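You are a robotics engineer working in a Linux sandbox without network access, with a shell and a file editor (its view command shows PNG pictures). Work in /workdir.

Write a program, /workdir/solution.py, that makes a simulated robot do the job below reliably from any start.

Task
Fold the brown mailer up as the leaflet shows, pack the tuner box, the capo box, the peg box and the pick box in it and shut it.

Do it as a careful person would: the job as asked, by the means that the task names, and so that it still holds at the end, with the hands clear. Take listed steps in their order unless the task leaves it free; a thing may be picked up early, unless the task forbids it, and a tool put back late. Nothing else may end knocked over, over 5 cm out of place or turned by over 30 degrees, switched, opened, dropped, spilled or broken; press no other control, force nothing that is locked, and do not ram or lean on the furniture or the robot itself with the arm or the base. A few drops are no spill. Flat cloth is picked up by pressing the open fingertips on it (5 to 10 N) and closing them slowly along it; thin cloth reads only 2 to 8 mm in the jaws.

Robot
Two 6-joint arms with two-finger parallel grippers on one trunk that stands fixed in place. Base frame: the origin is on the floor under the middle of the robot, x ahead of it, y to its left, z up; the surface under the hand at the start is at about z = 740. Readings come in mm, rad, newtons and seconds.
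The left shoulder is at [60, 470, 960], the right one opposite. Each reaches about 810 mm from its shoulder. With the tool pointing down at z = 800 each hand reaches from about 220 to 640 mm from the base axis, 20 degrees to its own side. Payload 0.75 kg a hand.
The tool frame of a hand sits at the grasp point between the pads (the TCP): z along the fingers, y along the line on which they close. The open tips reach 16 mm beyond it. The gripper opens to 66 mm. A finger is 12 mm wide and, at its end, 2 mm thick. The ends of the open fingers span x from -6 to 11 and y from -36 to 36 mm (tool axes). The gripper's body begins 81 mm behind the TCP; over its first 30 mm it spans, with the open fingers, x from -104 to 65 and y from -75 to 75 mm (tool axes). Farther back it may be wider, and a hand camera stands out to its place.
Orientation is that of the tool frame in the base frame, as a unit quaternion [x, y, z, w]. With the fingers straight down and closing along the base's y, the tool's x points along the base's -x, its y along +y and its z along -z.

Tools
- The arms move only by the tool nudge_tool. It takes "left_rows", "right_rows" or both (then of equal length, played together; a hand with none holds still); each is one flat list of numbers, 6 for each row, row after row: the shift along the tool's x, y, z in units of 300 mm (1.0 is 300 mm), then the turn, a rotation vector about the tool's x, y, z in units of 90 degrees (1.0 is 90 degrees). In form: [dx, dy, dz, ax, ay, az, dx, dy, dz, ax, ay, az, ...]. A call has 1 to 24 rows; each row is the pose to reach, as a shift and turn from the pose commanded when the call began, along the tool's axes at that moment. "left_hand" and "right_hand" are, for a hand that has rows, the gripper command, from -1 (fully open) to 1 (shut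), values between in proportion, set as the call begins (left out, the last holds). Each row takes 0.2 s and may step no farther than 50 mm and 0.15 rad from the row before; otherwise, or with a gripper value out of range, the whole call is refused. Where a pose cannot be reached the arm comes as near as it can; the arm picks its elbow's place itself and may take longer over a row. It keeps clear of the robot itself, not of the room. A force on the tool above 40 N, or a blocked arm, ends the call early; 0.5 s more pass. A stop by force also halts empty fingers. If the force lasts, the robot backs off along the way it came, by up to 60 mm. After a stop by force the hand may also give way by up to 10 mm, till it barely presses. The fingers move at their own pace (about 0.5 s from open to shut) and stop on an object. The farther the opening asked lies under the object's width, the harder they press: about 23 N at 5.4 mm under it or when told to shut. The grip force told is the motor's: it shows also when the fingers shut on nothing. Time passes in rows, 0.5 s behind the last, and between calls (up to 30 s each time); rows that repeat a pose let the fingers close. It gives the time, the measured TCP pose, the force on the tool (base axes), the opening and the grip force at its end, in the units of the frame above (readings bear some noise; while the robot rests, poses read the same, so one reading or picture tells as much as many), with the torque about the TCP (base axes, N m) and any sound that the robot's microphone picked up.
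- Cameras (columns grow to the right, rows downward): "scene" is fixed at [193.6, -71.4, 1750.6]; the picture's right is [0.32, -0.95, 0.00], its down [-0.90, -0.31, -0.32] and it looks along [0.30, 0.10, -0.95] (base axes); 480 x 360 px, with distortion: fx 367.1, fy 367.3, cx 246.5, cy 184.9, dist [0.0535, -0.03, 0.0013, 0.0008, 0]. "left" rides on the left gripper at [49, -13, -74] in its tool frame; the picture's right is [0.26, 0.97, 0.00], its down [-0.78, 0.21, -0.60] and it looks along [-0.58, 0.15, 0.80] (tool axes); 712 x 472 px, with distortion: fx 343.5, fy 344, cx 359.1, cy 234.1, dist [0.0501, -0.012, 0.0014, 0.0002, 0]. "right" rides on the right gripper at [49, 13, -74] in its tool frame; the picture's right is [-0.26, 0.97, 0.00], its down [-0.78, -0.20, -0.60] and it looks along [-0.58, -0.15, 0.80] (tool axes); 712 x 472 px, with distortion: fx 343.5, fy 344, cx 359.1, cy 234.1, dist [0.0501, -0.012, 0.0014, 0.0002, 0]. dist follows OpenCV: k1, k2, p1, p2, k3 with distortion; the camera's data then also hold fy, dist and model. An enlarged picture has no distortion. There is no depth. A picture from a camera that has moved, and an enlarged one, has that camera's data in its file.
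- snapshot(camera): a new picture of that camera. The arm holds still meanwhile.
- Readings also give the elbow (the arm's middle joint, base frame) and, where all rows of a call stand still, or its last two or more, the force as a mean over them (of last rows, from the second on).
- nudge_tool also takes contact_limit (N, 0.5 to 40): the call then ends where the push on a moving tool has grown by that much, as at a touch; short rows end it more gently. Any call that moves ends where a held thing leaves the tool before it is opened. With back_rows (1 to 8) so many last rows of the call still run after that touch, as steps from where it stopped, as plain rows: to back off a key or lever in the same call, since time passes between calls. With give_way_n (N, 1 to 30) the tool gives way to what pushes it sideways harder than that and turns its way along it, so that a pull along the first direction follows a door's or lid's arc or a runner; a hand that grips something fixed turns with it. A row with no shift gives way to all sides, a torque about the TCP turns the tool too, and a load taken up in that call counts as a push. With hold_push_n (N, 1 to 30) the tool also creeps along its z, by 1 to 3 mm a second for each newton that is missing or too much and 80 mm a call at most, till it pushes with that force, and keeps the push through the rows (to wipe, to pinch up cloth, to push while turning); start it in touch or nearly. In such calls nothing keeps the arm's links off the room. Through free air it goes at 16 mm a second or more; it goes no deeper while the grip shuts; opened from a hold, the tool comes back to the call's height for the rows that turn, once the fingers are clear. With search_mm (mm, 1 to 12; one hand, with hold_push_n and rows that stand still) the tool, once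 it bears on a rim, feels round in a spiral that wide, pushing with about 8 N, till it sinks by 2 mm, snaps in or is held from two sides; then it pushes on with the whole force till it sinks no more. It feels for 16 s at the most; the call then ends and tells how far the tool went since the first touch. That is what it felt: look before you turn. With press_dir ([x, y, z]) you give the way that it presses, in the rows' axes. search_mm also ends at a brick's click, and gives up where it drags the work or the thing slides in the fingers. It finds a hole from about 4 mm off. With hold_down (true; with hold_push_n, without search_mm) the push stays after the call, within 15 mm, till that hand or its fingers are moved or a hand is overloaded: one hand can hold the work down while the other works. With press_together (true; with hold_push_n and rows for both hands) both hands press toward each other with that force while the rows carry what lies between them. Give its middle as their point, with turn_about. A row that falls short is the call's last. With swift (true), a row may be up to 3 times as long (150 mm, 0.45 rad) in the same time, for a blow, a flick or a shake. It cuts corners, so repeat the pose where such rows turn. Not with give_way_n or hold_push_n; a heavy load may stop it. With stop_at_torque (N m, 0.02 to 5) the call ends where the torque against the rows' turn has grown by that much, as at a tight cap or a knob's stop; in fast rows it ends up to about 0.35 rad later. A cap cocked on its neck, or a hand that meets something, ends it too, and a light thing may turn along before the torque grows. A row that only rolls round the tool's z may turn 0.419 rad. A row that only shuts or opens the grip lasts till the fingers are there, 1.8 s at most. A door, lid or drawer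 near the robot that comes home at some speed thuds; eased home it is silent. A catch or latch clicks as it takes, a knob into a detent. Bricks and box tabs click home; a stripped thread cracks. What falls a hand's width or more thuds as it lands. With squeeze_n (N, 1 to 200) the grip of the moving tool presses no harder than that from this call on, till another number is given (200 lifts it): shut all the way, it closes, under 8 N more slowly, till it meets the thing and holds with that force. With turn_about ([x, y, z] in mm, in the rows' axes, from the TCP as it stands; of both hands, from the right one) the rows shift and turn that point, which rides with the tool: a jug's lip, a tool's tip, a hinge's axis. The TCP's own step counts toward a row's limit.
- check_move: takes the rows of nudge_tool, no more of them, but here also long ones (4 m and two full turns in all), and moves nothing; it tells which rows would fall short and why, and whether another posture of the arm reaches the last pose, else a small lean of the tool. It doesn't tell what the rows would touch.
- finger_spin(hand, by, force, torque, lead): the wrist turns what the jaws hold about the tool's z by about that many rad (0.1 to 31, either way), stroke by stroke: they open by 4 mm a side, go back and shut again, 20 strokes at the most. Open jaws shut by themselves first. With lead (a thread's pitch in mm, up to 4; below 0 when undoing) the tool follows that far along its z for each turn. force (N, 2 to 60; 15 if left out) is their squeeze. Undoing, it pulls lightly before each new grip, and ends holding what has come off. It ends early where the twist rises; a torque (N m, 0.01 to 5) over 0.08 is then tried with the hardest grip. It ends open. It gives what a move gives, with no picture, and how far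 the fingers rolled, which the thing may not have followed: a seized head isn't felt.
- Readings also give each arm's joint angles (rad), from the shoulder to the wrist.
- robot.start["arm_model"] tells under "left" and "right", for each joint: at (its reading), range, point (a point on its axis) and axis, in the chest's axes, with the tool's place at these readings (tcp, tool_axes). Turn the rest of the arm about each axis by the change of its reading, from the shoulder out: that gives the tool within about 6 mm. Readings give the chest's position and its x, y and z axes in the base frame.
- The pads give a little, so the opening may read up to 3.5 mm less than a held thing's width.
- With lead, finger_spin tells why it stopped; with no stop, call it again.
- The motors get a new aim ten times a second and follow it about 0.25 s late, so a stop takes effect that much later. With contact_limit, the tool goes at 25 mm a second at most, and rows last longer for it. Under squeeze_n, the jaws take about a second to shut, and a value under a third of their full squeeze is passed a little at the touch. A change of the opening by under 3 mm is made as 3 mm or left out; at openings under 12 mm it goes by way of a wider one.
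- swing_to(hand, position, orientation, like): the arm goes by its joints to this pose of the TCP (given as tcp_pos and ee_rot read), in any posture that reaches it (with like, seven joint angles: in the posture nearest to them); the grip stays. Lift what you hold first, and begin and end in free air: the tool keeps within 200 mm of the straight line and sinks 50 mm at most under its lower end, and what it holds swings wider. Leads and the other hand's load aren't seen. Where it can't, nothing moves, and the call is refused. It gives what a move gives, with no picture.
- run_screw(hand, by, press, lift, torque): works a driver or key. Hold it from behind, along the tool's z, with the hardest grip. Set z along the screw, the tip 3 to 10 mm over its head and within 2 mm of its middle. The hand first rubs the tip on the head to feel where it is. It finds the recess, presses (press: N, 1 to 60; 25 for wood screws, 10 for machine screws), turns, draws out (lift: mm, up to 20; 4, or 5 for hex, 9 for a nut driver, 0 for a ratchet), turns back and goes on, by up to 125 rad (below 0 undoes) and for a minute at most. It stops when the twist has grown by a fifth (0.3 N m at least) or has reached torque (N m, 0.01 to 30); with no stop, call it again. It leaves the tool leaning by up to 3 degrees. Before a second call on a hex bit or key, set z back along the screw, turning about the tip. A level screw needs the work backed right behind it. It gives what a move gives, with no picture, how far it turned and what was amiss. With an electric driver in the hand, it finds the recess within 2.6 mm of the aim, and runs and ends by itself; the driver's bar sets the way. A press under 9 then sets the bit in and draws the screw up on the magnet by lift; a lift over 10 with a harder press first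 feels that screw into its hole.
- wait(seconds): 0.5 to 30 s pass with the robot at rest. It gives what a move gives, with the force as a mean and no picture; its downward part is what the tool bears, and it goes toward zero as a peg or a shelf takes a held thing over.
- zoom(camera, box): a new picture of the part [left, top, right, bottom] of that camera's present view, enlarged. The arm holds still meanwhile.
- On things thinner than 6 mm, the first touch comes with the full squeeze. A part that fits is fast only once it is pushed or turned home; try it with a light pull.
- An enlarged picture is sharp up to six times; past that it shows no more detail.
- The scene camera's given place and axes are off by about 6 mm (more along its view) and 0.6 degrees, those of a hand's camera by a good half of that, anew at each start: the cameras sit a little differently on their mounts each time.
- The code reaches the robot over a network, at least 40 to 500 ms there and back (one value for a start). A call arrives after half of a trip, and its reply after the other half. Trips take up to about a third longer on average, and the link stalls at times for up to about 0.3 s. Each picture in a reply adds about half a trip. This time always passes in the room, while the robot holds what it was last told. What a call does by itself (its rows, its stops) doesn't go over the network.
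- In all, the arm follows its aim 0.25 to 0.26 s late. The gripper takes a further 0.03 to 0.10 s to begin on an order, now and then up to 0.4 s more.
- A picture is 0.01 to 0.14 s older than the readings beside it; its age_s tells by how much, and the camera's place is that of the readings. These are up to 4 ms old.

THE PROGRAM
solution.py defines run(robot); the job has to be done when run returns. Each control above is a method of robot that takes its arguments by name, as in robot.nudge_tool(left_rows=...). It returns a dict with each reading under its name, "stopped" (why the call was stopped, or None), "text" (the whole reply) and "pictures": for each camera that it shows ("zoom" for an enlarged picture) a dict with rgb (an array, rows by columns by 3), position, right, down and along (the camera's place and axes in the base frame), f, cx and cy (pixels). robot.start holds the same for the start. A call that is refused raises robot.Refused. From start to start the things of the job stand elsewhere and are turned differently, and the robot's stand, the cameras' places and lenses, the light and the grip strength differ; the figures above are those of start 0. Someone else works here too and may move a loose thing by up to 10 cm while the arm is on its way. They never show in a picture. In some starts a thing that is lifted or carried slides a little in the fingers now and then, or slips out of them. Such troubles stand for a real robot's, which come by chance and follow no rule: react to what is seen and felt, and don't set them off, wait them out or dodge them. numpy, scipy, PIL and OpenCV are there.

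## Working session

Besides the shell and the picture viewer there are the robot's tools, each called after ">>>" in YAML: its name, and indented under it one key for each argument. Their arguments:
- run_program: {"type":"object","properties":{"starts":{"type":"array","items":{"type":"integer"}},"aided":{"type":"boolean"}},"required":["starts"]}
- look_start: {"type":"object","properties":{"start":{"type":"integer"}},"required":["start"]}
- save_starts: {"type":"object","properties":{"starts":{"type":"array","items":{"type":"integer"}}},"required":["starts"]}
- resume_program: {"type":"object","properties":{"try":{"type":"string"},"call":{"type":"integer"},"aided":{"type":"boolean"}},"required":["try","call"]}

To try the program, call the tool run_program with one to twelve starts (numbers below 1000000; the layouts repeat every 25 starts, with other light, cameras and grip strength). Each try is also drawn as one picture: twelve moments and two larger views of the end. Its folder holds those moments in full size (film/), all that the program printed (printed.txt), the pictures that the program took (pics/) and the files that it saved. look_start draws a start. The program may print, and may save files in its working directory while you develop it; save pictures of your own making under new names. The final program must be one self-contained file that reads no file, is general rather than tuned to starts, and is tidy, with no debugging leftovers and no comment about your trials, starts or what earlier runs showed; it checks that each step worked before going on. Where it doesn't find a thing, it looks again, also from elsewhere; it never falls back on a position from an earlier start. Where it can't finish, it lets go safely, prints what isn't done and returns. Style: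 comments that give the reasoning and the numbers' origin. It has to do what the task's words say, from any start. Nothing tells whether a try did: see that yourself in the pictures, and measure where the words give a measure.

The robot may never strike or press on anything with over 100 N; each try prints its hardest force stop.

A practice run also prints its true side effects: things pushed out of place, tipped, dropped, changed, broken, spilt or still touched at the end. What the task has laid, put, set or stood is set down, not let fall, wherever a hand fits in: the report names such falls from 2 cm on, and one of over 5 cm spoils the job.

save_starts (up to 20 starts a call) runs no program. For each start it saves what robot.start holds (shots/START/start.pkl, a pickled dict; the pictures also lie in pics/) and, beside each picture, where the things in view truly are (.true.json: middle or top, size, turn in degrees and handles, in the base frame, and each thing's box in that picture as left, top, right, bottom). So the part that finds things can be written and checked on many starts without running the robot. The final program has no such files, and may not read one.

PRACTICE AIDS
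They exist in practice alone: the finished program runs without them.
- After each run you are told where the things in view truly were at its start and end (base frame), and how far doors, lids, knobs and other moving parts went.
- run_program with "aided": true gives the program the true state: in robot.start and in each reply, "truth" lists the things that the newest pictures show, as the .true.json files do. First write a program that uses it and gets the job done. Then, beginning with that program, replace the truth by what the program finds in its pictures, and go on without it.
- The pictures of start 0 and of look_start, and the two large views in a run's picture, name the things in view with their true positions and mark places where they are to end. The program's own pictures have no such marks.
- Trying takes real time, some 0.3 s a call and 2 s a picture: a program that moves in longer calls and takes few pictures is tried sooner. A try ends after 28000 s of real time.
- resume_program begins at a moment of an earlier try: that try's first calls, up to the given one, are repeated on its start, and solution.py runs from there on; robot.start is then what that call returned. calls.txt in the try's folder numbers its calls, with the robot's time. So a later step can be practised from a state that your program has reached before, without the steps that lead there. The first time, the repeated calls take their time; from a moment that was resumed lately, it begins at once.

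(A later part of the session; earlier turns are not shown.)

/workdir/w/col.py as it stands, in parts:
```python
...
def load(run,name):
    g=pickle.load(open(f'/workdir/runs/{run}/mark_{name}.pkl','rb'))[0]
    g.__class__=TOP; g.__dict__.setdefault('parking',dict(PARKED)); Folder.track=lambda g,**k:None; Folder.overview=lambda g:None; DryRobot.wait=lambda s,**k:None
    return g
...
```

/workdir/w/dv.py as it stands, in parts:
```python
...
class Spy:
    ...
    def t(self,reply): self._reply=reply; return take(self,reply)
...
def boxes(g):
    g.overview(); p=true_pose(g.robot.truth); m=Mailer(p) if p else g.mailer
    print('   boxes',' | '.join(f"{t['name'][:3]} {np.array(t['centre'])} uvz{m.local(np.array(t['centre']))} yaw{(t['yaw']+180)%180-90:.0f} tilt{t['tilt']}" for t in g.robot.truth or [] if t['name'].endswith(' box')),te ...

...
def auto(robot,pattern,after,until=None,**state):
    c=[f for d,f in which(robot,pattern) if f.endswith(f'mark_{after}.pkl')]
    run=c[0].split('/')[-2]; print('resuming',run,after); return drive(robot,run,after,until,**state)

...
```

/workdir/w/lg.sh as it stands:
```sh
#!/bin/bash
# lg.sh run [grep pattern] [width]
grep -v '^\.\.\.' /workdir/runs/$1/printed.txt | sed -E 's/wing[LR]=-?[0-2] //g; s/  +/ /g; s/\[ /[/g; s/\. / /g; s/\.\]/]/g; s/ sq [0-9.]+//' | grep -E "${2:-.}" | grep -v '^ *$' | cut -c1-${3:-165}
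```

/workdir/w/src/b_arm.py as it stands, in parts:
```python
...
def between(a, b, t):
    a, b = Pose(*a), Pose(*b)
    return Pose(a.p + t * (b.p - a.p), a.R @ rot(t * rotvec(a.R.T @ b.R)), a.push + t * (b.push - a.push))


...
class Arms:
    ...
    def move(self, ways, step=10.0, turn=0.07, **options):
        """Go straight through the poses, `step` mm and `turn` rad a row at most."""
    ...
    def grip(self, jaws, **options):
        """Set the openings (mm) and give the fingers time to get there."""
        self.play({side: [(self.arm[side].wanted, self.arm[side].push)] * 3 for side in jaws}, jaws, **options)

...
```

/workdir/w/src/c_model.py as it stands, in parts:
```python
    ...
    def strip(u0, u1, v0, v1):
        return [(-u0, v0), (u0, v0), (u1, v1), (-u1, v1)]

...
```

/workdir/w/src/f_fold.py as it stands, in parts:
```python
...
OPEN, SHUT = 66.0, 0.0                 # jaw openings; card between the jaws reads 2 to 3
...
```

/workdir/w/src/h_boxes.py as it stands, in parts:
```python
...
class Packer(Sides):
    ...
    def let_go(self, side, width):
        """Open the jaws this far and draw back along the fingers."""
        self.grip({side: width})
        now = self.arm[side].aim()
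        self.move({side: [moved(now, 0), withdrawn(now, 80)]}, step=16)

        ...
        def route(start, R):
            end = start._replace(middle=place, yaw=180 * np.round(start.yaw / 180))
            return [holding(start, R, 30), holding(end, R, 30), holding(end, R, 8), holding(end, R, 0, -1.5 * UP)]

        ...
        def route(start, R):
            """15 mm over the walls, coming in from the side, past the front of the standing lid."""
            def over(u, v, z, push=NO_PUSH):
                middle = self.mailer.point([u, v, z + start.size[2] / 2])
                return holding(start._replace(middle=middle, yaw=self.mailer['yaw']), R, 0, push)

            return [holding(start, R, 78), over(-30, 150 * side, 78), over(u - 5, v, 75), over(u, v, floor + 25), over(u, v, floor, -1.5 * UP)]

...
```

```bash
cd /workdir/w; cp /workdir/solution.py bak/sol106.py; ls /workdir/runs/106_start51 /workdir/runs/106_start51/film; ls /workdir/runs/106_start51/pics | tail -12; for d in /workdir/runs/106_*; do echo $d $(cat $d/printed.txt | tr '\n' '|'); done
```

```text
/workdir/runs/106_start51:
calls.txt
film
film.png
pics
printed.txt
solution.py

/workdir/runs/106_start51/film:
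00_0s.png
01_53s.png
02_96s.png
03_127s.png
04_200s.png
05_318s.png
06_504s.png
07_667s.png
08_821s.png
09_960s.png
10_1097s.png
11_1312s.png
473_zoom.json
473_zoom.png
486_zoom.json
486_zoom.png
507_zoom.json
507_zoom.png
509_left.json
509_left.png
521_zoom.json
521_zoom.png
523_left.json
523_left.png
/workdir/runs/106_start51 The mailer is folded, packed and shut.|
/workdir/runs/106_start52 The mailer is folded, packed and shut.|
/workdir/runs/106_start53 The mailer is folded, packed and shut.|
/workdir/runs/106_start54 The mailer is folded, packed and shut.|
/workdir/runs/106_start56 The mailer is folded, packed and shut.|
/workdir/runs/106_start57 The mailer is folded, packed and shut.|
/workdir/runs/106_start58 The mailer is folded, packed and shut.|
/workdir/runs/106_start60 The mailer is folded, packed and shut.|
/workdir/runs/106_start62 The mailer is folded, packed and shut.|
/workdir/runs/106_start64 The mailer is folded, packed and shut.|
```

View /workdir/runs/106_start57/film.png

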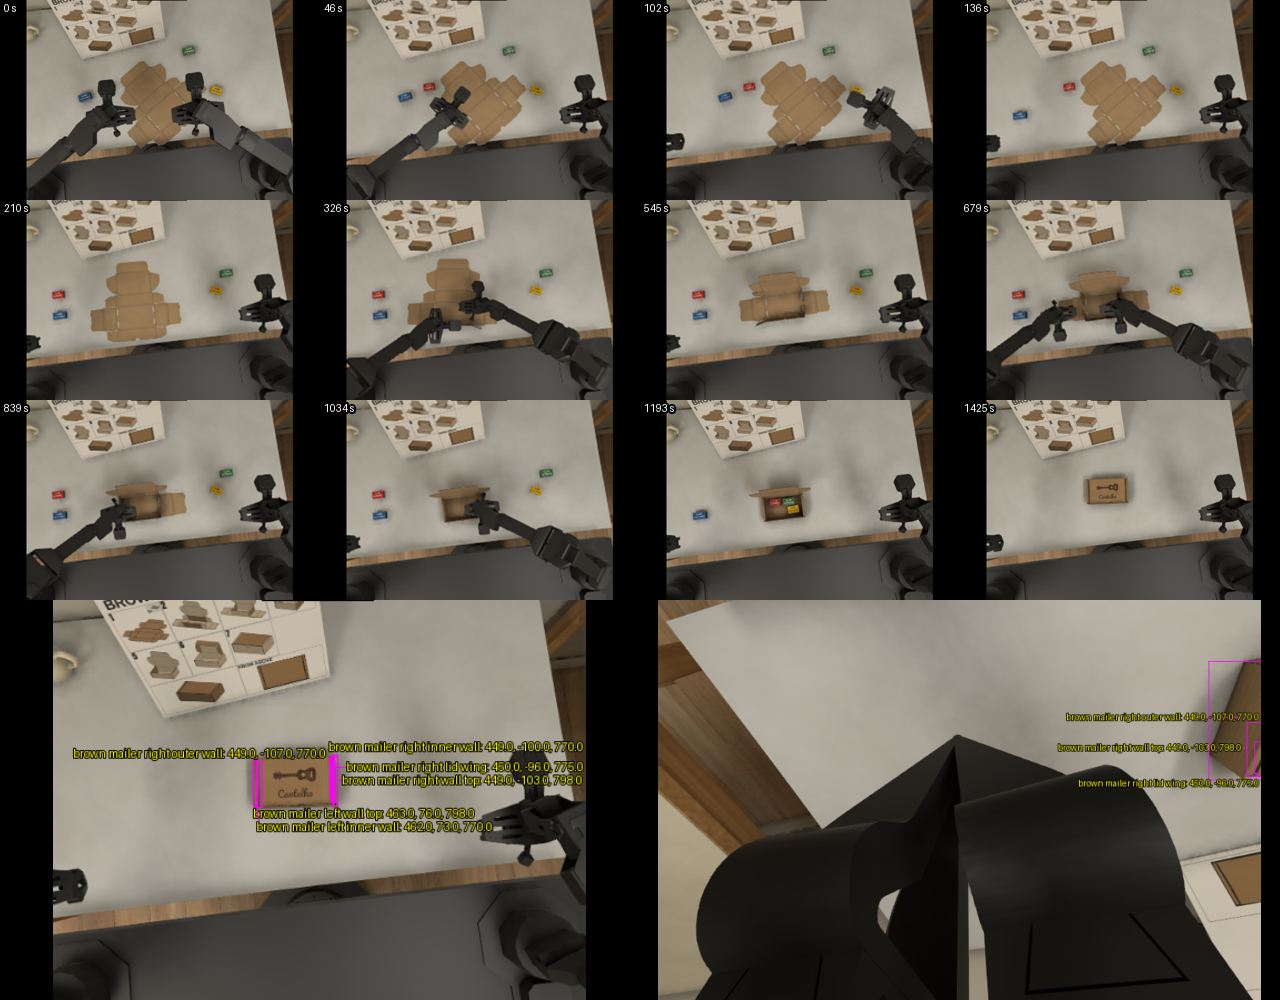

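```bash
cd /workdir/w; cat > ends.py <<'E'
import sys,glob,cv2,numpy as np,os
rows=[]
for d in sorted(glob.glob(f'/workdir/runs/{sys.argv[1]}_start*'),key=lambda d:int(d.split('start')[1])):
    P=sorted(glob.glob(d+'/pics/*.png'),key=lambda f:int(os.path.basename(f).split('_')[0]))
    z=[p for p in P if p.endswith('zoom.png')]; l=[p for p in P if p.endswith('left.png')]
    ims=[cv2.imread(z[-4]),cv2.imread(l[-1])[0:300,160:560]]
    ims=[cv2.resize(i,(300,225),interpolation=cv2.INTER_AREA) for i in ims]
    im=np.hstack(ims); cv2.putText(im,d.split('_')[-1],(3,16),0,0.6,(0,0,255),2); rows.append(im)
while len(rows)%3: rows.append(0*rows[0])
cv2.imwrite('a.png',np.vstack([np.hstack(rows[i:i+3]) for i in range(0,len(rows),3)]))
E
python ends.py 106
```

```text
(no output)
```

View /workdir/w/a.png

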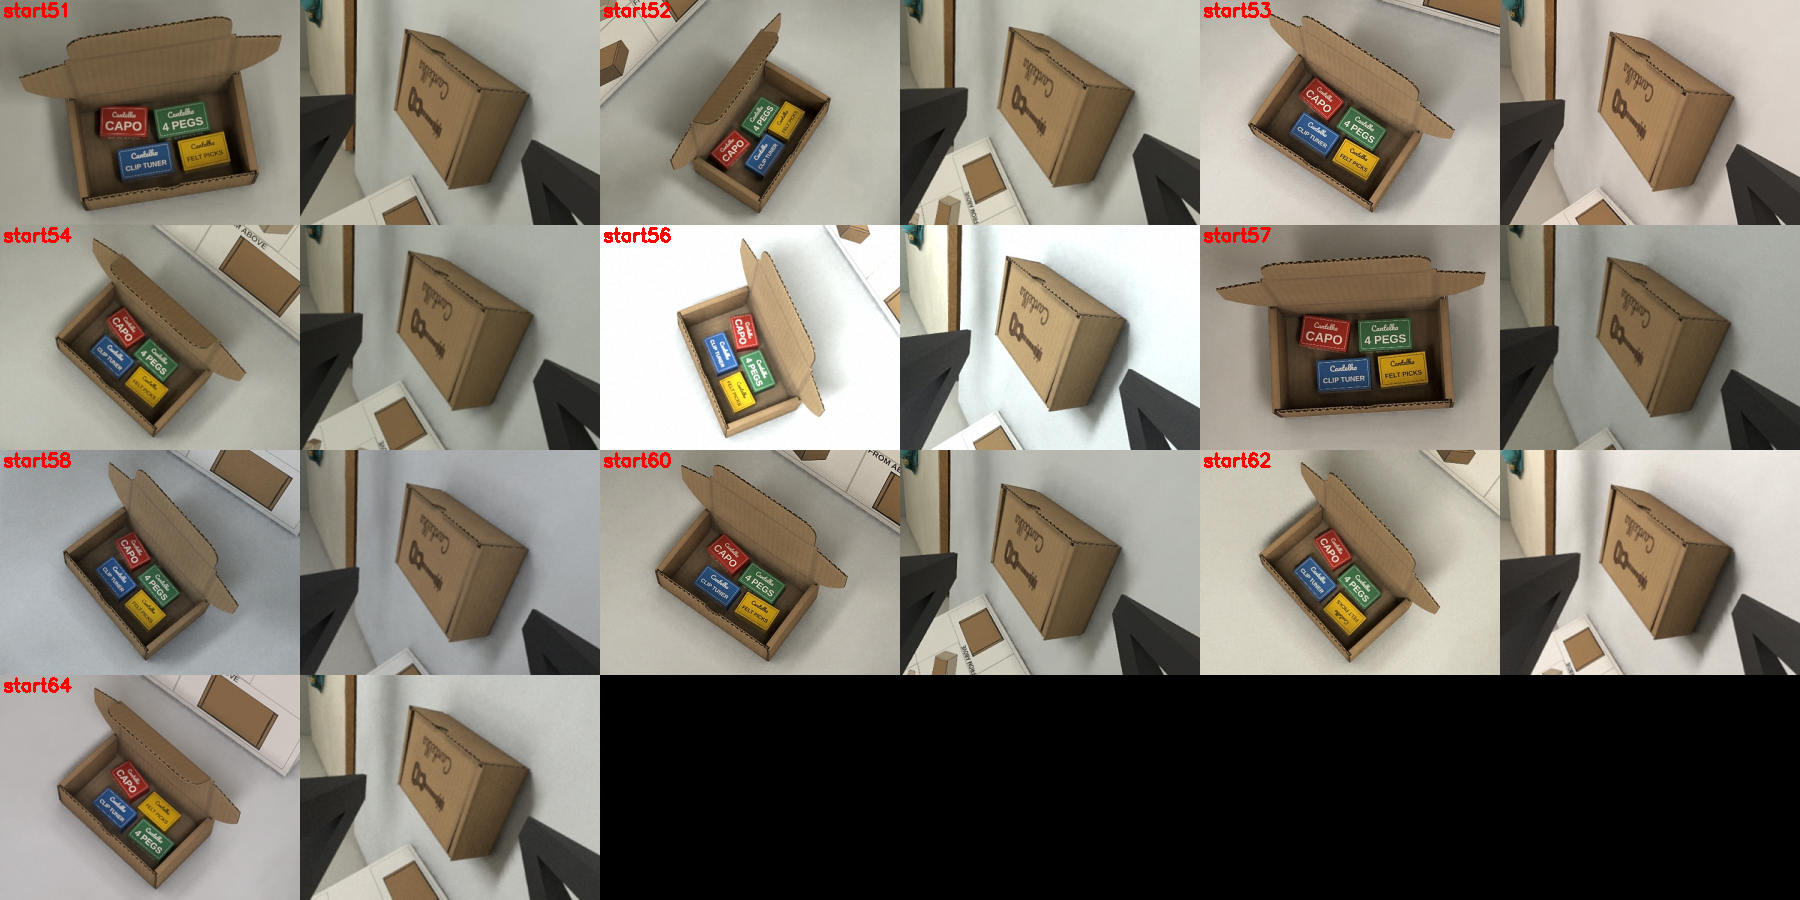

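```bash
cd /workdir/w; ./lg.sh 105_start48 . 130 | awk '/mark make_right/,/mark fill/' | sed -E 's/ (back|bE[LR]|fE[LR]|front|in[LR]|out[LR]|top[LR])=-?[0-9]+//g' | cut -c1-130; grep -n -i -B1 -A2 'swing_to' /workdir/runs/106_start57/calls.txt | tail -12; for d in /workdir/runs/105_*; do echo $d; grep -aE '^XX|!!|Trouble' $d/printed.txt | grep -av click | cut -c1-160; done
```

```text
== mark make_right call 350
## make_right 158s @393,5,-1
353 sees capo box [535.4 388.9 749 ] -8 l tip [101.2 390 79.9] lag [0.5 0.5 -1.9] F [-4 1 1] w 65.5 t
357 sees capo box [535.2 388.4 749 ] -9 l tip [102.2 392.5 80 ] lag [-1.5 -1.4 -2 ] F [-4 -4 -1] w 65.5
363 sees capo box [535.3 388.7 749 ] -8 l tip [100.9 391.7 77.2] lag [0.8 -1.2 0.8] F [-5 -0 1] w 65.5
367 sees capo box [535.4 388.4 749 ] -8 l tip [100.5 391.4 77.3] lag [0.1 -0.4 0.7] F [-1 -2 -1] w 65.5
372 sees capo box [535.2 389.8 749 ] -8 l tip [139 386.3 87.9] lag [1.2 0.1 0.1] F [-8 2 -1] w 65.5 t
373 down l tip [136.2 387.2 8.1] lag [2.7 -0.3 -0.1] F [-6 1 -0] w 65.5 @393,5,-1
374 gripped l tip [136.3 387.1 9.4] lag [2.5 -0.2 -1.4] F [-8 1 0] w 33.1 @393,5,-1
375 carried l tip [102.9 400.1 36.5] lag [0.6 1.7 1.5] F [4 -0 -2] w 33.1 @393
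376 carried l tip [101.9 401.4 8.1] lag [1.6 0.3 -0.1] F [-2 1 5] w 33.1 @393,
383 sees capo box [498.5 403.3 749 ] 2 l tip [65.6 396.5 77.5] lag [-1.2 1.9 0.4] F [2 -1 -1] w 65.9 o
384 down l tip [99.8 399.1 6.4] lag [2.2 0.9 1.6] F [-2 -0 0] w 65.9 @393,5,-1
385 gripped l tip [102 398.6 7.6] lag [0.1 1.4 0.4] F [-1 -1 -0] w 51.1 @393,5
387 carried l tip [18.4 18.2 82.2] lag [2.6 -1.2 0.8] F [-4 7 -0] w 51.1 @39
388 carried l tip [23.4 17.2 8.6] lag [2.6 -0.2 2.4] F [-1 1 0] w 51.1
391 put capo box at [24.8 17.4 12 ] l tip [-13.1 16.3 77.3] lag [0.3 0.7 3.7] F [4 -9 -3] w 55.8 in
393 pushed l tip [24.4 9.9 10.2] lag [0.4 -1.4 2.8] F [1 -2 -3] w 0.0 
401 sees peg box [498.8 -409.9 750 ] 0 r tip [73.9 -409.9 81.9] lag [-1.3 1.3 -1.9] F [2 1 0] w 65.5 o
402 down r tip [107.1 -413.3 9.2] lag [3 0.2 0.8] F [-2 -0 1] w 65.5 @
403 gripped r tip [108.7 -413.8 10.1] lag [1.4 0.6 -0.1] F [0 -0 0] w 56.9 top
405 carried r tip [18.6 -22.9 85.9] lag [2.4 0.9 -0.9] F [-4 -7 -0] w 56.9 @
406 carried r tip [25.3 -23.1 11.8] lag [0.7 1.1 1.2] F [-1 -2 1] w 56.9 outR
409 put peg box at [27.7 -22.8 13 ] r tip [-15 -21.1 81.7] lag [2.2 -0.9 1.2] F [1 4 -2] w 62.0 inR
416 sees pick box [396.3 -403.8 749 ] -0 r tip [1.4 -410.5 87.1] lag [0.2 1.2 0.3] F [-2 -0 -2] w 65.9
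417 down r tip [6.2 -410 6.2] lag [1.4 2 1.8] F [-3 -1 0] w 65.9 @394,
418 gripped r tip [5.9 -409.7 6.4] lag [1.7 1.6 1.6] F [1 -0 1] w 49.9
420 carried r tip [-20.5 -18 85.9] lag [0.5 1 -2.9] F [-5 -6 -0] w 49.9 topR
421 carried r tip [-14.4 -18.6 9.3] lag [-0.6 1.6 1.7] F [3 2 -1] w 49.9 outR
424 put pick box at [-12.6 -18.8 12 ] r tip [-26.5 -18.1 85.7] lag [1.7 1.1 4.7] F [-1 -2 -1] w 55.0
426 pushed r tip [-13.4 -7 11.1] lag [0.8 -1.5 1.9] F [8 13 0] w 0.0 o
434 sees tuner box [396.8 405.9 750 ] 1 l tip [-5.4 400.9 89.9] lag [-0.8 -0.2 -0.5] F [-0 -1 -3] w 65.9 inR=
435 down l tip [1.1 402 10 ] lag [-0.7 -0.3 0 ] F [3 -0 0] w 65.9 @394
436 gripped l tip [1.2 402.1 10.1] lag [-0.9 -0.5 -0.1] F [3 -0 0] w 56.9 topR
437 carried l tip [-21.3 22 85.5] lag [1.3 -0 -0.5] F [-1 2 0] w 56.9
438 carried l tip [-16.4 24.3 12.4] lag [1.4 -2.3 0.6] F [3 -4 1] w 56.9 outR
441 put tuner box at [-15 22 13] l tip [-24.9 23.6 88.3] lag [0.1 -1.6 4.1] F [-1 -1 -3] w 62.0 inL
== mark fill call 445
--
271-271 826.0 s nudge_tool
272:272 827.1 s swing_to
273:273 828.2 s swing_to
274-274 829.7 s nudge_tool
275-275 831.5 s nudge_tool
--
341-341 1021.2 s nudge_tool
342:342 1022.4 s swing_to
343:343 1023.5 s swing_to
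344-344 1025.0 s nudge_tool
345-345 1027.1 s nudge_tool
/workdir/runs/105_start40
  !! call 283 STOP stopped in row 3 (left hand): the held thing left the tool; the commanded pose is now the measured one
  !! call 348 STOP stopped in row 4 (right hand): the held thing left the tool; the commanded pose is now the measured one
/workdir/runs/105_start46
/workdir/runs/105_start47
  !! call 267 STOP stopped in row 3 (left hand): the held thing left the tool; the commanded pose is now the measured one
  !! call 332 STOP stopped in row 4 (right hand): the held thing left the tool; the commanded pose is now the measured one
  !! call 336 STOP stopped in row 4 (right hand): the held thing left the tool; the commanded pose is now the measured one
/workdir/runs/105_start48
/workdir/runs/105_start49
  !! call 331 STOP stopped in row 4 (right hand): the held thing left the tool; the commanded pose is now the measured one
  !! call 335 STOP stopped in row 4 (right hand): the held thing left the tool; the commanded pose is now the measured one
/workdir/runs/105_start50
```

```bash
cd /workdir/w; sed -n 40,80p src/a_geom.py; cat src/c_model.py src/d_see.py; awk 'length>125' /workdir/solution.py | wc -l;  awk 'length>120' /workdir/solution.py | wc -l; python -m pyflakes /workdir/solution.py 2>&1 | head
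```

```text
def cos(deg):
    return np.cos(np.radians(deg))


def unit(v):
    v = np.asarray(v, float)
    return v / np.linalg.norm(v)


def rot(v):
    """Rotation matrix of a rotation vector."""
    return cv2.Rodrigues(np.asarray(v, float))[0]


def rotvec(R):
    return Rotation.from_matrix(R).as_rotvec()


def rot_y(a):
    c, s = np.cos(a), np.sin(a)
    return np.array([[c, 0, s], [0, 1, 0], [-s, 0, c]])


def rot_z(a):
    c, s = np.cos(a), np.sin(a)
    return np.array([[c, -s, 0], [s, c, 0], [0, 0, 1]])


def wrap(a):
    return (a + np.pi) % (2 * np.pi) - np.pi


def frame(z, y):
    """Tool axes with the fingers along z, closing as nearly along y as can be."""
    z = unit(z)
    y = unit(y - z * np.dot(y, z))
    return np.column_stack([np.cross(y, z), y, z])


from b_arm import *
# --------------------------------------------------------------------------
# The mailer. Its own axes: origin in the middle of the floor panel, u toward
# the lid, v to the left, z up from the table. The outlines were measured on
# pictures of the flat blank. A fold angle is 0 when flat, 90 when made.
# --------------------------------------------------------------------------
CARD = 3.0                     # thickness
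HINGE_Z = CARD / 2             # creases lie in the card's middle plane
WALL_U = 55.5                  # creases of the front and back wall
EAR_V, OUTER_V, TOP_V, INNER_V, EDGE_V = 90.0, 93.3, 150.4, 157.0, 211.3
LID_U, FLAP_U, WING_V = 112.3, 218.5, 82.1
TAG = {LEFT: 'L', RIGHT: 'R'}


def make_panels():
    """name -> (parent, point on the crease, crease axis, flat outline)."""
    def flip(points, su, sv):
        return [(su * u, sv * v) for u, v in points]

    def strip(u0, u1, v0, v1):
        return [(-u0, v0), (u0, v0), (u1, v1), (-u1, v1)]

    notch = [(-112 + 11 * sin(a), 11 * cos(a)) for a in range(0, 181, 45)]
    flap = [(FLAP_U, 76.8), (249.5, 76.8), (259.5, 74.1), (266.8, 66.8), (269.5, 56.8)]
    ear = [(58.8, EAR_V), (58.8, 137), (62, 140.2), (94.5, 140.2), (108, 116), (110.5, EAR_V)]
    wing = [(114.8, WING_V), (118, 95), (128, 108), (143, 120), (160, 129.2), (196, 129.2), (212.5, WING_V)]
    panels = {
        'floor': (None, None, None, strip(WALL_U, WALL_U, -OUTER_V, OUTER_V)),
        'front': ('floor', (-WALL_U, 0), (0, 1),
                  [(-WALL_U, -EAR_V), (-WALL_U, EAR_V), (-112, EAR_V)] + notch + [(-112, -EAR_V)]),
        'back': ('floor', (WALL_U, 0), (0, -1), [(WALL_U, -EAR_V), (WALL_U, EAR_V), (LID_U, EAR_V), (LID_U, -EAR_V)]),
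        'lid': ('back', (LID_U, 0), (0, -1), [(LID_U, -WING_V), (LID_U, WING_V), (FLAP_U, WING_V), (FLAP_U, -WING_V)]),
        'flap': ('lid', (FLAP_U, 0), (0, -1), flap + flip(flap[::-1], 1, -1)),
    }
    for s, t in TAG.items():
        panels['backear' + t] = ('back', (0, EAR_V * s), (s, 0), flip(ear, 1, s))
        panels['frontear' + t] = ('front', (0, EAR_V * s), (s, 0), flip(ear, -1, s))
        panels['outer' + t] = ('floor', (0, OUTER_V * s), (s, 0), strip(56.5, 56.5, OUTER_V * s, TOP_V * s))
        panels['top' + t] = ('outer' + t, (0, TOP_V * s), (s, 0), strip(53, 52.6, TOP_V * s, INNER_V * s))
        panels['inner' + t] = ('top' + t, (0, INNER_V * s), (s, 0), strip(52.6, 49.6, INNER_V * s, EDGE_V * s))
        panels['wing' + t] = ('lid', (0, WING_V * s), (s, 0), flip(wing, 1, s))
    return panels


PANELS = make_panels()


class Mailer(dict):
    """The mailer's state: x, y (mm) and yaw (degrees) of its floor, how far the floor is
    tipped up about its front crease, and every fold angle."""

    def __missing__(self, name):
        return 0.0

    def but(self, **changes):
        """A copy with these changes."""
        return Mailer(self, **changes)

    def axes(self):
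        return rot_z(np.radians(self['yaw'])) @ rot_y(-np.radians(self['tipped']))

    def point(self, uvz):
        """From the mailer's axes to the room; `local` is the reverse."""
        front = np.array([self['x'] - WALL_U * cos(self['yaw']), self['y'] - WALL_U * sin(self['yaw']), TABLE])
        return (np.asarray(uvz, float) + [WALL_U, 0, 0]) @ self.axes().T + front

    def local(self, p):
        return (p - self.point([0, 0, 0])) @ self.axes()

    def placed(self):
        """name -> (R, t) that take flat coordinates, z from the middle plane, to the room."""
        out = {'floor': (self.axes(), self.point([0, 0, HINGE_Z]))}
        for name, (parent, at, axis, _) in PANELS.items():
            if parent:
                R, t = out[parent]
                fold, at = rot(np.radians(self[name]) * np.array([*axis, 0.0])), np.array([*at, 0.0])
                out[name] = R @ fold, t + R @ (at - fold @ at)
        return out

    def outlines(self):
        """The corners of each panel in the room."""
        return [np.array(PANELS[name][3]) @ R[:, :2].T + t for name, (R, t) in self.placed().items()]

    def tcp(self, side, uvz, R, tip, push=NO_PUSH):
        """The TCP pose that puts the tool point `tip` at uvz.

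        All is given as for the left hand, and mirrored for the right one."""
        p = np.asarray(uvz, float) - R @ tip
        if side == RIGHT:
            p, R, push = MIRROR @ p, MIRROR @ R @ MIRROR, MIRROR @ push
        return Pose(self.point(p), self.axes() @ R, self.axes() @ push)

    def riding(self, side, panel, uv, R, tip, push=NO_PUSH):
        """Like tcp, but the place and R are given on a panel of the flat blank and fold with it."""
        turn, shift = self.placed()[panel + TAG[side] * (panel not in PANELS)]
        flip = np.eye(3) if side == LEFT else MIRROR
        return Pose(turn @ flip @ (np.array([*uv, 0.0]) - R @ tip) + shift, turn @ flip @ R @ flip, push)


from c_model import *
# --------------------------------------------------------------------------
# Seeing the mailer. Its faces are brown; the table is grey and its cut edges
# are nearly black, so red minus blue drops to nothing along its outline.
# --------------------------------------------------------------------------


def project(camera, points):
    """The pixels of points in the room, with OpenCV's distortion where the camera has it."""
    d = np.asarray(points, float) - camera['position']
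    z = np.maximum(d @ camera['along'], 1.0)
    x, y = d @ camera['right'] / z, d @ camera['down'] / z
    if camera.get('dist') is not None:
        k1, k2, p1, p2, k3 = camera['dist']
        r2 = np.minimum(x * x + y * y, 3.0)
        g = 1 + k1 * r2 + k2 * r2 ** 2 + k3 * r2 ** 3
        x, y = (x * g + 2 * p1 * x * y + p2 * (r2 + 2 * x * x),
                y * g + p1 * (r2 + 2 * y * y) + 2 * p2 * x * y)
    return np.stack([camera['f'] * x + camera['cx'], camera.get('fy', camera['f']) * y + camera['cy']], -1)


def view_axes(camera):
    return np.column_stack([camera['right'], camera['down'], camera['along']])


def shifted(camera, by):
    """The camera moved by by[:3] (mm) and turned by by[3:] (rad)."""
    view = rot(by[3:]) @ view_axes(camera)
    return dict(camera, position=camera['position'] + by[:3], right=view[:, 0], down=view[:, 1], along=view[:, 2])


def sample(image, pixels, outside=0.0):
    return map_coordinates(image, [pixels[..., 1], pixels[..., 0]], order=1, cval=outside)


def table_colour(rgb):
    """The table is the commonest of the bright things that are least brown."""
    f = cv2.GaussianBlur(rgb.astype(np.float32), (0, 0), 1.5)
    grey, warmth = f.mean(2), np.log((f[..., 0] + 4) / (f[..., 2] + 4))
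    bright = grey > 0.6 * np.percentile(grey, 90)
    return np.median(f[bright & (warmth < np.percentile(warmth[bright], 10) + 0.1)], 0)


class Sight:
    """A picture with its true camera, its colours taken relative to the table's."""

    def __init__(self, camera, white=None):
        self.camera = camera
        white = table_colour(camera['rgb']) if white is None else white
        self.colour = cv2.GaussianBlur(camera['rgb'].astype(np.float32), (0, 0), 0.7) / white.astype(np.float32)
        self.brown = self.colour[..., 0] - self.colour[..., 2]
        # The arms are the only broad dark grey things; what they hide counts neither way.
        dark = (self.colour.mean(2) < 0.42) & (self.brown < 0.05)
        arms = cv2.morphologyEx(dark.astype(np.uint8), cv2.MORPH_OPEN, np.ones((9, 9), np.uint8))
        self.brown[cv2.dilate(arms, np.ones((7, 7), np.uint8)) > 0] = np.nan


def make_marks(spacing=4.0):
    """Points along all panel borders (panel number, flat place, outward normal), and each panel's convex hull."""
    marks, fences = [], []
    for number, (_, _, _, outline) in enumerate(PANELS.values()):
        outline = np.array(outline, np.float32)
        if cv2.contourArea(outline, True) < 0:
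            outline = outline[::-1]
        for a, b in zip(outline, np.roll(outline, -1, 0)):
            length = np.linalg.norm(b - a)
            t, n = (b - a) / length, int((length - 3) / spacing)
            marks += [(number, *(a + t * (1.5 + (k + 0.5) / n * (length - 3))), 0, t[1], -t[0], 0) for k in range(n)]
        hull = cv2.convexHull(outline)[:, 0].astype(float)
        sides = np.roll(hull, -1, 0) - hull
        normals = sides[:, ::-1] * [1, -1] / np.linalg.norm(sides, axis=1)[:, None]
        fences.append((normals, (normals * hull).sum(1)))
    marks = np.array(marks, float)
    return marks[:, 0].astype(int), marks[:, 1:4], marks[:, 4:7], fences


MARK_PANEL, MARK_AT, MARK_OUT, FENCES = make_marks()


def panel_poses(mailer):
    placed = mailer.placed().values()
    return np.array([R for R, _ in placed]), np.array([t for _, t in placed])


def first_hit(poses, eye, targets):
    """For rays from the eye: how far along (1 is the target) a card face is met, and whose."""
    nearest, whose = np.full(len(targets), np.inf), np.full(len(targets), -1)
    for number, (R, t, (normals, limits)) in enumerate(zip(*poses, FENCES)):
        start, ray = (eye - t) @ R, (targets - eye) @ R
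        far = (np.sign(start[2]) * CARD / 2 - start[2]) / (ray[:, 2] + 1e-12)
        hit = (far > 0) & (far < nearest) & ((start[:2] + far[:, None] * ray[:, :2]) @ normals.T < limits).all(1)
        nearest[hit], whose[hit] = far[hit], number
    return nearest, whose


class Border:
    """The marks at which a camera sees a brown face end, for one state of the mailer."""

    def __init__(self, mailer, camera):
        poses = panel_poses(mailer)
        R, t = poses[0][MARK_PANEL], poses[1][MARK_PANEL]
        eye, normal = camera['position'], R[:, :, 2]
        flat = MARK_AT + np.outer(np.sign(((eye - t) * normal).sum(1)), UP) * CARD / 2
        at, out = np.einsum('nij,nj->ni', R, flat) + t, np.einsum('nij,nj->ni', R, MARK_OUT)
        distance = np.linalg.norm(at - eye, axis=1)
        ray, pixel = (at - eye) / distance[:, None], distance / camera['f']
        across = np.cross(np.cross(normal, out), ray)
        across /= np.linalg.norm(across, axis=1)[:, None]
        across *= np.sign((across * out).sum(1))[:, None]
        step = across * pixel[:, None]
        seen = (first_hit(poses, eye, at - 0.5 * step)[1] == MARK_PANEL) & (first_hit(poses, eye, at - 3 * step)[1] >= 0)
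        # Just outside there has to be no other face, or else the panel's own dark cut edge.
        band = -CARD * np.sign(flat[:, 2]) * (normal * across).sum(1) / pixel
        beyond = np.minimum(first_hit(poses, eye, at + step)[0], first_hit(poses, eye, at + 3 * step)[0])
        keep = seen & (np.isinf(beyond) | (band > 1.8) & ((beyond - 1) * distance > 6))
        self.panel, self.flat, self.at = MARK_PANEL[keep], flat[keep], at[keep]
        self.pixels = project(camera, self.at)
        self.normals = project(camera, self.at + step[keep]) - self.pixels
        along = project(camera, self.at + np.cross(normal, out)[keep]) - self.pixels
        along /= np.linalg.norm(along, axis=1)[:, None]
        self.normals -= along * (self.normals * along).sum(1)[:, None]
        self.normals /= np.linalg.norm(self.normals, axis=1)[:, None]

    def points(self, mailer):
        R, t = panel_poses(mailer)
        return np.einsum('nij,nj->ni', R[self.panel], self.flat) + t[self.panel]

    def match(self, sight, reach):
        """Search `reach` pixels either way for the steepest drop in brown that about halves it.

        Returns the pixels found, which marks were found, and which were in view."""
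        steps = np.arange(-reach - 2, reach + 2.01, 0.5)
        brown = sample(sight.brown, self.pixels[:, None] + steps[None, :, None] * self.normals[:, None], np.nan)
        inner, outer = brown[:, :-8], np.minimum(brown[:, 8:], brown[:, 6:-2])
        drop = np.nan_to_num(brown[:, 2:-6] - brown[:, 6:-2])
        score = drop * ((outer < 0.55 * inner) & (inner > 0.05)) * (1 - 0.3 * (steps[4:-4] / reach) ** 2)
        rows, best = np.arange(len(score)), score.argmax(1)
        k = np.clip(best, 1, score.shape[1] - 2)
        a, b, c = drop[rows, k - 1], drop[rows, k], drop[rows, k + 1]
        offset = steps[4 + k] + 0.5 * np.clip((a - c) / (2 * (a - 2 * b + c) - 1e-9), -1, 1)
        found = (k == best) & (score[rows, k] > 0.025)
        return self.pixels + offset[:, None] * self.normals, found, np.isfinite(brown[:, len(steps) // 2])


def robust_step(misses, x, spread, scale):
    """One Gauss-Newton step on pixel misses, with a prior of the given spread round 0."""
    e = misses(x)
    J = np.column_stack([(misses(x + d) - e) / d.sum() for d in np.diag(spread * 0.01)])
    weights = 1 / (1 + (e / scale) ** 2)
    H = J.T @ (J * weights[:, None]) + np.diag(spread ** -2.0)
    return x - np.linalg.solve(H, J.T @ (weights * e) + x / spread ** 2), H


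def locate_camera(sight, mailer):
    """Where a camera stood, from its view of the flat blank: (camera, information matrix) or None."""
    told = sight.camera
    # An arm's pose is off by up to 6 degrees: first try picture shifts and rolls that large.
    mask = cv2.GaussianBlur(np.nan_to_num(np.clip(sight.brown / 0.2, 0, 1) * 2 - 1), (0, 0), 3)
    shifts = np.mgrid[-60:61:6, -60:61:6].reshape(2, -1).T
    best, x = -np.inf, np.zeros(6)
    for roll in np.radians(np.arange(-8, 9, 2)):
        border = Border(mailer, shifted(told, np.r_[0, 0, 0, roll * told['along']]))
        at = border.pixels + shifts[:, None]
        score = (sample(mask, at - 5 * border.normals) - sample(mask, at + 5 * border.normals)).sum(1)
        if score.max() > best:
            best, (du, dv) = score.max(), 0.85 * shifts[score.argmax()] / told['f']
            x[3:] = roll * told['along'] + dv * told['right'] - du * told['down']
    for reach in (20, 12, 8, 5, 4, 3):
        border = Border(mailer, shifted(told, x))
        pixels, found, in_view = border.match(sight, reach)
        if found.sum() < 60:
            return None

        def misses(by):
            return ((project(shifted(told, by), border.at) - pixels) * border.normals).sum(1)[found]

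        for _ in range(3):
            x, H = robust_step(misses, x, np.array([15, 15, 15, 0.1, 0.1, 0.1]), max(0.7, reach / 6))
    if (np.abs(misses(x)) < 1).sum() < 0.7 * in_view.sum():
        return None
    return shifted(told, x), H


def refine(sights, mailer, spread, reaches=(8, 5, 3, 3)):
    """Fit the named parts of the state; `spread` tells how far each may be off."""
    names, x = list(spread), np.zeros(len(spread))

    def state(by):
        return mailer.but(**{name: mailer[name] + d for name, d in zip(names, by)})

    for reach in reaches:
        borders = [Border(state(x), sight.camera) for sight in sights]
        matches = [border.match(sight, reach) for border, sight in zip(borders, sights)]

        def misses(by):
            return np.concatenate([((project(s.camera, b.points(state(by))) - m[0]) * b.normals).sum(1)[m[1]]
                                   for s, b, m in zip(sights, borders, matches)])

        for _ in range(2):
            x, _ = robust_step(misses, x, np.array(list(spread.values()), float), max(0.7, reach / 5))
    return state(x)


def agreement(sights, mailer, names=PANELS):
    """How many border marks of these panels are in view, and the share of them that is seen in place."""
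    numbers = [list(PANELS).index(name) for name in names]
    hits = total = 0
    for sight in sights:
        border = Border(mailer, sight.camera)
        pixels, found, in_view = border.match(sight, 3)
        mine = np.isin(border.panel, numbers) & in_view
        hits += (mine & found & (np.linalg.norm(pixels - border.pixels, axis=1) < 1.5)).sum()
        total += mine.sum()
    return total, hits / max(total, 1)


def mismatch(sight, mailer):
    """The area (square mm) of bare table seen inside the mailer's outline, and of brown seen outside it.

    A band of 3.5 mm each side of the outline is left out, for the cut edges and the fit's error."""
    camera, shape = sight.camera, np.zeros(sight.brown.shape, np.uint8)
    for corners in mailer.outlines():
        cv2.fillPoly(shape, [np.round(project(camera, corners)).astype(np.int32)], 1)
    mm = np.linalg.norm(mailer.point(40 * UP) - camera['position']) / camera['f']
    brush = np.ones((1 + 2 * round(3.5 / mm),) * 2, np.uint8)
    bare = (sight.brown < 0.03) & (sight.colour.min(2) > 0.35)
    return mm ** 2 * (bare & (cv2.erode(shape, brush) > 0) | (sight.brown > 0.1) & (cv2.dilate(shape, brush) == 0)).sum()


28
39
python3.13: No module named pyflakes
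```

```bash
cd /workdir/w; ./lg.sh 105_start48 'capo' 110 | head -5; python - <<'E'
import glob,json
last=None
for f in sorted(glob.glob('/workdir/runs/105_start48/pics/*'))[:3]: print(f)
from col import *
for f in sorted(glob.glob('/workdir/runs/105_start48/pic_*.pkl')):
    T=pickle.load(open(f,'rb'))[3]
    print(f[-7:],[(t['name'],t['centre']) for t in T if 'capo' in t['name']])
E
ls /workdir/runs/105_start48/film; ls /workdir/runs/105_start48/pics | grep scene.png | tr '\n' ' '; sed -n 350,372p /workdir/runs/105_start48/calls.txt | tr '\n' ';'
```

```text
 69 sees capo box [561.7 342 749 ] -11 l tip [266.5 259.1 89.7] lag [0.9 -2.1 -1.7] F [-8 3 -1] w 65.9 @315,67
353 sees capo box [535.4 388.9 749 ] -8 l tip [101.2 390 79.9] lag [0.5 0.5 -1.9] F [-4 1 1] w 65.5 bEL=90 fEL
357 sees capo box [535.2 388.4 749 ] -9 l tip [102.2 392.5 80 ] lag [-1.5 -1.4 -2 ] F [-4 -4 -1] w 65.5 bEL=90
363 sees capo box [535.3 388.7 749 ] -8 l tip [100.9 391.7 77.2] lag [0.8 -1.2 0.8] F [-5 -0 1] w 65.5 bEL=90 
367 sees capo box [535.4 388.4 749 ] -8 l tip [100.5 391.4 77.3] lag [0.1 -0.4 0.7] F [-1 -2 -1] w 65.5 bEL=90
/workdir/runs/105_start48/pics/000_left.json
/workdir/runs/105_start48/pics/000_left.png
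/workdir/runs/105_start48/pics/000_right.json
099.pkl [('capo box', [538.0, 391.0, 749.0])]
164.pkl [('capo box', [538.0, 391.0, 749.0])]
170.pkl [('capo box', [538.0, 391.0, 749.0])]
192.pkl [('capo box', [538.0, 391.0, 749.0])]
214.pkl [('capo box', [538.0, 391.0, 749.0])]
287.pkl [('capo box', [538.0, 391.0, 749.0])]
350.pkl [('capo box', [538.0, 391.0, 749.0])]
446.pkl [('capo box', [425.0, 46.0, 752.0])]
454.pkl [('capo box', [493.0, 22.0, 752.0])]
466.pkl [('capo box', [493.0, 21.0, 752.0])]
488.pkl [('capo box', [487.0, 24.0, 752.0])]
502.pkl [('capo box', [489.0, 24.0, 752.0])]
00_0s.png
01_54s.png
02_87s.png
03_146s.png
04_218s.png
05_343s.png
06_514s.png
07_640s.png
08_791s.png
09_980s.png
10_1118s.png
11_1320s.png
000_scene.png 004_scene.png 055_scene.png 057_scene.png 058_scene.png 059_scene.png 060_scene.png 094_scene.png 102_scene.png 114_scene.png 411_scene.png 421_scene.png 431_scene.png 449_scene.png 464_scene.png 482_scene.png 496_scene.png 350 917.7 s zoom;351 922.1 s nudge_tool;352 925.9 s nudge_tool;353 925.9 s snapshot;354 930.6 s nudge_tool;355 935.2 s nudge_tool;356 939.6 s nudge_tool;357 939.7 s snapshot;358 944.3 s nudge_tool;359 948.6 s nudge_tool;360 948.7 s snapshot;361 952.8 s nudge_tool;362 956.6 s nudge_tool;363 956.6 s snapshot;364 961.4 s nudge_tool;365 966.1 s nudge_tool;366 970.5 s nudge_tool;367 970.6 s snapshot;368 975.1 s nudge_tool;369 979.5 s nudge_tool;370 979.5 s snapshot;371 983.4 s nudge_tool;372 983.5 s snapshot;
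```

```bash
cd /workdir/runs; grep -ah ' carried ' */printed.txt | grep -aoE ' w [0-9.]+' | awk '{print int($2)}' | sort -n | uniq -c | tr '\n' ';'; echo; grep -al 'put .* box at' */printed.txt | wc -l; grep -aH 'put .* box at' */printed.txt | sed -E 's/printed.txt: *[0-9]+ put//; s/\] .*/]/; s/\[ */[/' | python -c "
import sys,re
n=0
for l in sys.stdin:
    u,v,z=map(float,re.search(r'\[(.*)\]',l).group(1).split()); n+=1
    d=min(((u-a)**2+(v-b)**2)**.5 for a,b in ((26,17),(26,-22),(-15,-17),(-15,22)))
    if d>6 or abs(z-12.5)>1: print(l.strip(),round(d))
print(n)"; grep -aH 'left the tool' 09*/printed.txt 10*/printed.txt | wc -l; grep -ahoE 'heard: [a-z ,]+' */printed.txt | sort | uniq -c
```

```text
      1 0;    208 32;     96 33;     65 49;    106 50;     38 51;     60 56;     94 57;
34
099_start45/ capo box at [34. 18. 12.] 8
134
25
     69 heard: click, click
      1 heard: thud
```

```bash
cd /workdir/runs; grep -aH ' carried ' */printed.txt | grep -aE ' w 0\.' | cut -c1-170; grep -aH -B3 -A6 'heard: thud' */printed.txt | cut -c1-170; cd ../w; ./lg.sh 099_start45 'capo|carried|gripped|down' 110 | grep -A6 'sees capo' | tail -8
```

```text
092_start35/printed.txt:376 carried r tip [ 19.6 -22.7  84. ] lag [1.4 0.7 1. ] F [-1. -0. -0.] w 0.0 sq 19.6 back=89 bER=90 front=89 fER=90 inR=85 outR=90 topR=95 @396,2
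021_start18/printed.txt- 69 up r tip [  -0.  -213.1   20.1] lag [ 0.  25.4 26.7] F [  4. -10. -21.] w 65.9 front=8 frontearL=2 outerL=4 outerR=15 @380,-83,4 z752 tilt8
021_start18/printed.txt- 70 off r tip [  -0.9 -194.4   54.6] lag [ 0.9 -0.2  2. ] F [ 0.  1. -2.] w 65.5 front=10 frontearL=2 outerL=4 @380,-83,4 z753 tilt10
021_start18/printed.txt- 70 hold l tip [  -2.6 -118.3    6.6] lag [ 2.6  0.3 -2.6] F [-5.  5. 28.] w 0.0 front=10 frontearL=2 outerL=4 @380,-83,4 z753 tilt10
021_start18/printed.txt:  !! call 72 heard: thud
021_start18/printed.txt- 73  SEEN x=347.7 y=7.6 yaw=-0.4 agree 333 0.05 | TRUE outerR=2 @407,234,0 z756 tilt6
021_start18/printed.txt- 75 hold r tip [-83.3 -32.9   0.4] lag [1.3 2.9 3.6] F [ 1.  3. 19.] w 0.0 outerR=2 @407,234,0 z756 tilt6
021_start18/printed.txt- 77 down l tip [-80.9 145.2   1.9] lag [ 0.9 -1.   0.1] F [-3.  3.  9.] w 64.0 outerR=2 @407,234,0 z756 tilt6
021_start18/printed.txt- 78 edge l tip [-87.1 124.4   9.6] lag [ 7.1 15.8 -7.6] F [-1.  1. -0.] w 65.5 outerR=2 @407,234,0 z756 tilt6
021_start18/printed.txt- 79 up l tip [-87.6 117.2  36. ] lag [ 7.6 -2.1  9. ] F [ 1. -1. -1.] w 65.5 outerR=2 @407,234,0 z756 tilt6
021_start18/printed.txt- 80 off l tip [-79.8 120.4  54.8] lag [-0.2  0.7  0.6] F [ 1. -1. -1.] w 65.5 outerR=2 @407,234,0 z756 tilt6
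--
353 sees capo box [499.3 404.4 749 ] -0 l tip [61.7 400.8 78.8] lag [-0.7 -0.1 -0.8] F [1 -1 1] w 65.8 bEL=90 
354 down l tip [93.1 400.9 7.1] lag [6 0.4 0.9] F [-11 0 10] w 65.7 bEL=90 fEL=90 fER=90 inL=89 outL=90 topL=9
355 gripped l tip [95.2 401.8 7.6] lag [4 -0.5 0.4] F [-3 1 3] w 51.0 bEL=90 fEL=90 fER=90 inL=89 outL=90 topL
357 carried l tip [21.4 17.6 83.8] lag [-0.4 -0.6 -0.8] F [-2 5 -0] w 51.0 back=89 bEL=90 front=89 fEL=90 inL=
358 carried l tip [24.3 18.3 8.8] lag [1.7 -1.3 2.2] F [-1 4 0] w 51.0 back=89 bEL=90 bER=90 front=89 fEL=90 i
361 put capo box at [34 18 12] l tip [-13.2 17.3 77.3] lag [0.4 -0.3 3.6] F [1 -2 -2] w 56.0 back=89 bEL=90 fr
372 down r tip [124.3 -407.7 9.3] lag [0.6 0.8 0.7] F [-2 -1 2] w 65.9 bER=90 fEL=90 fER=90 inR=86 outL=90 out
```

```bash
cd /workdir/w; ./lg.sh 092_start35 . 400 | awk '/mark make_right/,/mark fill/' | sed -E 's/ (back|bE[LR]|fE[LR]|front|in[LR]|out[LR]|top[LR])=-?[0-9]+//g' | cut -c1-150 | sed -n 9,32p
```

```text
362 pushed l tip [26.4 8.9 10.3] lag [1.6 -0.4 2.7] F [2 -2 -2] w 0.0 @396,2,-2
370 sees peg box [497.4 -403.7 750 ] 1 r tip [80.9 -404.5 79 ] lag [-0.8 2.1 0.9] F [-1 1 1] w 66.0 @396,2,-2
371 down r tip [118.3 -400.8 10.3] lag [-2.1 0.7 -0.3] F [2 1 -1] w 66.0 @396,2,-2
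372 gripped r tip [118.8 -399.6 10.4] lag [-2.5 -0.4 -0.4] F [2 -0 0] w 57.0 @396,2,-2
 !! call 373 STOP stopped in row 6 (right hand): the held thing left the tool; the commanded pose is now the measured one
376 carried r tip [19.6 -22.7 84 ] lag [1.4 0.7 1 ] F [-1 -0 -0] w 0.0 @396,2,-2
385 sees peg box [495.2 -406.3 750 ] -2 r tip [76.4 -403 79.2] lag [0.6 0.2 0.8] F [-1 -1 -2] w 65.8 @396,2,-2
386 down r tip [113.4 -403.1 9.2] lag [0.6 0.3 0.8] F [0 1 -1] w 65.8 @396,2,-2
387 gripped r tip [113.9 -403.6 9.5] lag [0.2 0.8 0.5] F [2 -1 -1] w 57.0 @396,2,-2
389 carried r tip [22.2 -21.5 86.9] lag [-1.2 -0.5 -1.9] F [2 1 -0] w 57.0 @396,2,-2
390 carried r tip [24.5 -23.9 11.2] lag [1.5 1.9 1.8] F [-1 -3 2] w 57.0 @396,2,-2
393 put peg box at [26 -23.6 13 ] r tip [-11.4 -22.5 79.8] lag [-1.4 0.5 3.2] F [4 9 -2] w 62.0 @396,2,-2
400 sees pick box [398 -406.9 749 ] -0 r tip [9.1 -405.1 86.6] lag [-0 0.8 0.8] F [-3 -0 -2] w 66.0 @396,2,-2
401 down r tip [16.5 -406.1 8 ] lag [0.5 0.2 -0 ] F [-2 -1 -1] w 66.0 @396,2,-2
402 gripped r tip [17.2 -404.9 8.1] lag [-0.2 -1 -0.1] F [-1 0 -0] w 50.0 @396,2,-2
404 carried r tip [-21.7 -15.5 84.4] lag [1.7 -1.5 -1.4] F [-4 -9 -2] w 50.0 @396,2,-2
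405 carried r tip [-15 -18.4 10.4] lag [-0 1.4 0.6] F [-2 -4 1] w 50.0 @396,2,-2
408 put pick box at [-14.4 -17.7 12 ] r tip [-24.8 -16.3 87.5] lag [0.1 -0.7 2.9] F [5 10 -1] w 55.0 @396,2,-2
410 pushed r tip [-16.5 -8.1 9.9] lag [2.1 -0.4 3.1] F [5 9 -2] w 0.0 @396,1,-2
418 sees tuner box [397.7 404.9 750 ] -1 l tip [-13.4 405.7 87.9] lag [0.4 -0.3 1.5] F [1 0 -2] w 66.0 @396,1,-2
419 down l tip [-6 405.4 9.2] lag [0.4 0.1 0.8] F [1 -1 -2] w 66.0 @396,1,-2
420 gripped l tip [-5.8 405.9 9.4] lag [0.2 -0.4 0.6] F [1 -0 -1] w 56.8 @396,1,-2
421 carried l tip [-20 22.8 86.3] lag [0 -0.8 -1.3] F [-6 8 -1] w 56.8 @396,1,-2
422 carried l tip [-16.2 24.5 13.3] lag [1.2 -2.5 -0.3] F [-5 7 -0] w 56.8 @396,1,-2
```

```bash
cd /workdir/w; cat > drop.py <<'E'
from col import *
def dropping(plan):
    """plan: one entry for each carry into the mailer; None or (leg, share)"""
    orig=Packer.carry_box; plan=list(plan)
    def carry(self,side,route):
        at=plan.pop(0) if len(route)==5 and plan else None
        if at is None: return orig(self,side,route)
        i,t=at
        self.move({side:route[:i+1]+[between(route[i],route[i+1],t)]},step=22,turn=.11)
        self.grip({side:OPEN}); self.grip({side:SHUT}); print('DROPPED',at); boxes(self)
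        if route[i+1:-2]: self.move({side:route[i+1:-2]},step=22,turn=.11)
        self.let_go(side,OPEN); return False
    Packer.carry_box=carry
E
cat > /workdir/solution.py <<'E'
import sys
sys.path.insert(0,'/workdir/w')
from drop import *
def run(robot):
    dropping([(1,0.18),None,(1,0.25),None,(0,0.5),None,(1,0.75)])
    g=auto(robot,'105_*','make_right','fill'); boxes(g)
E
```

```text
(no output)
```

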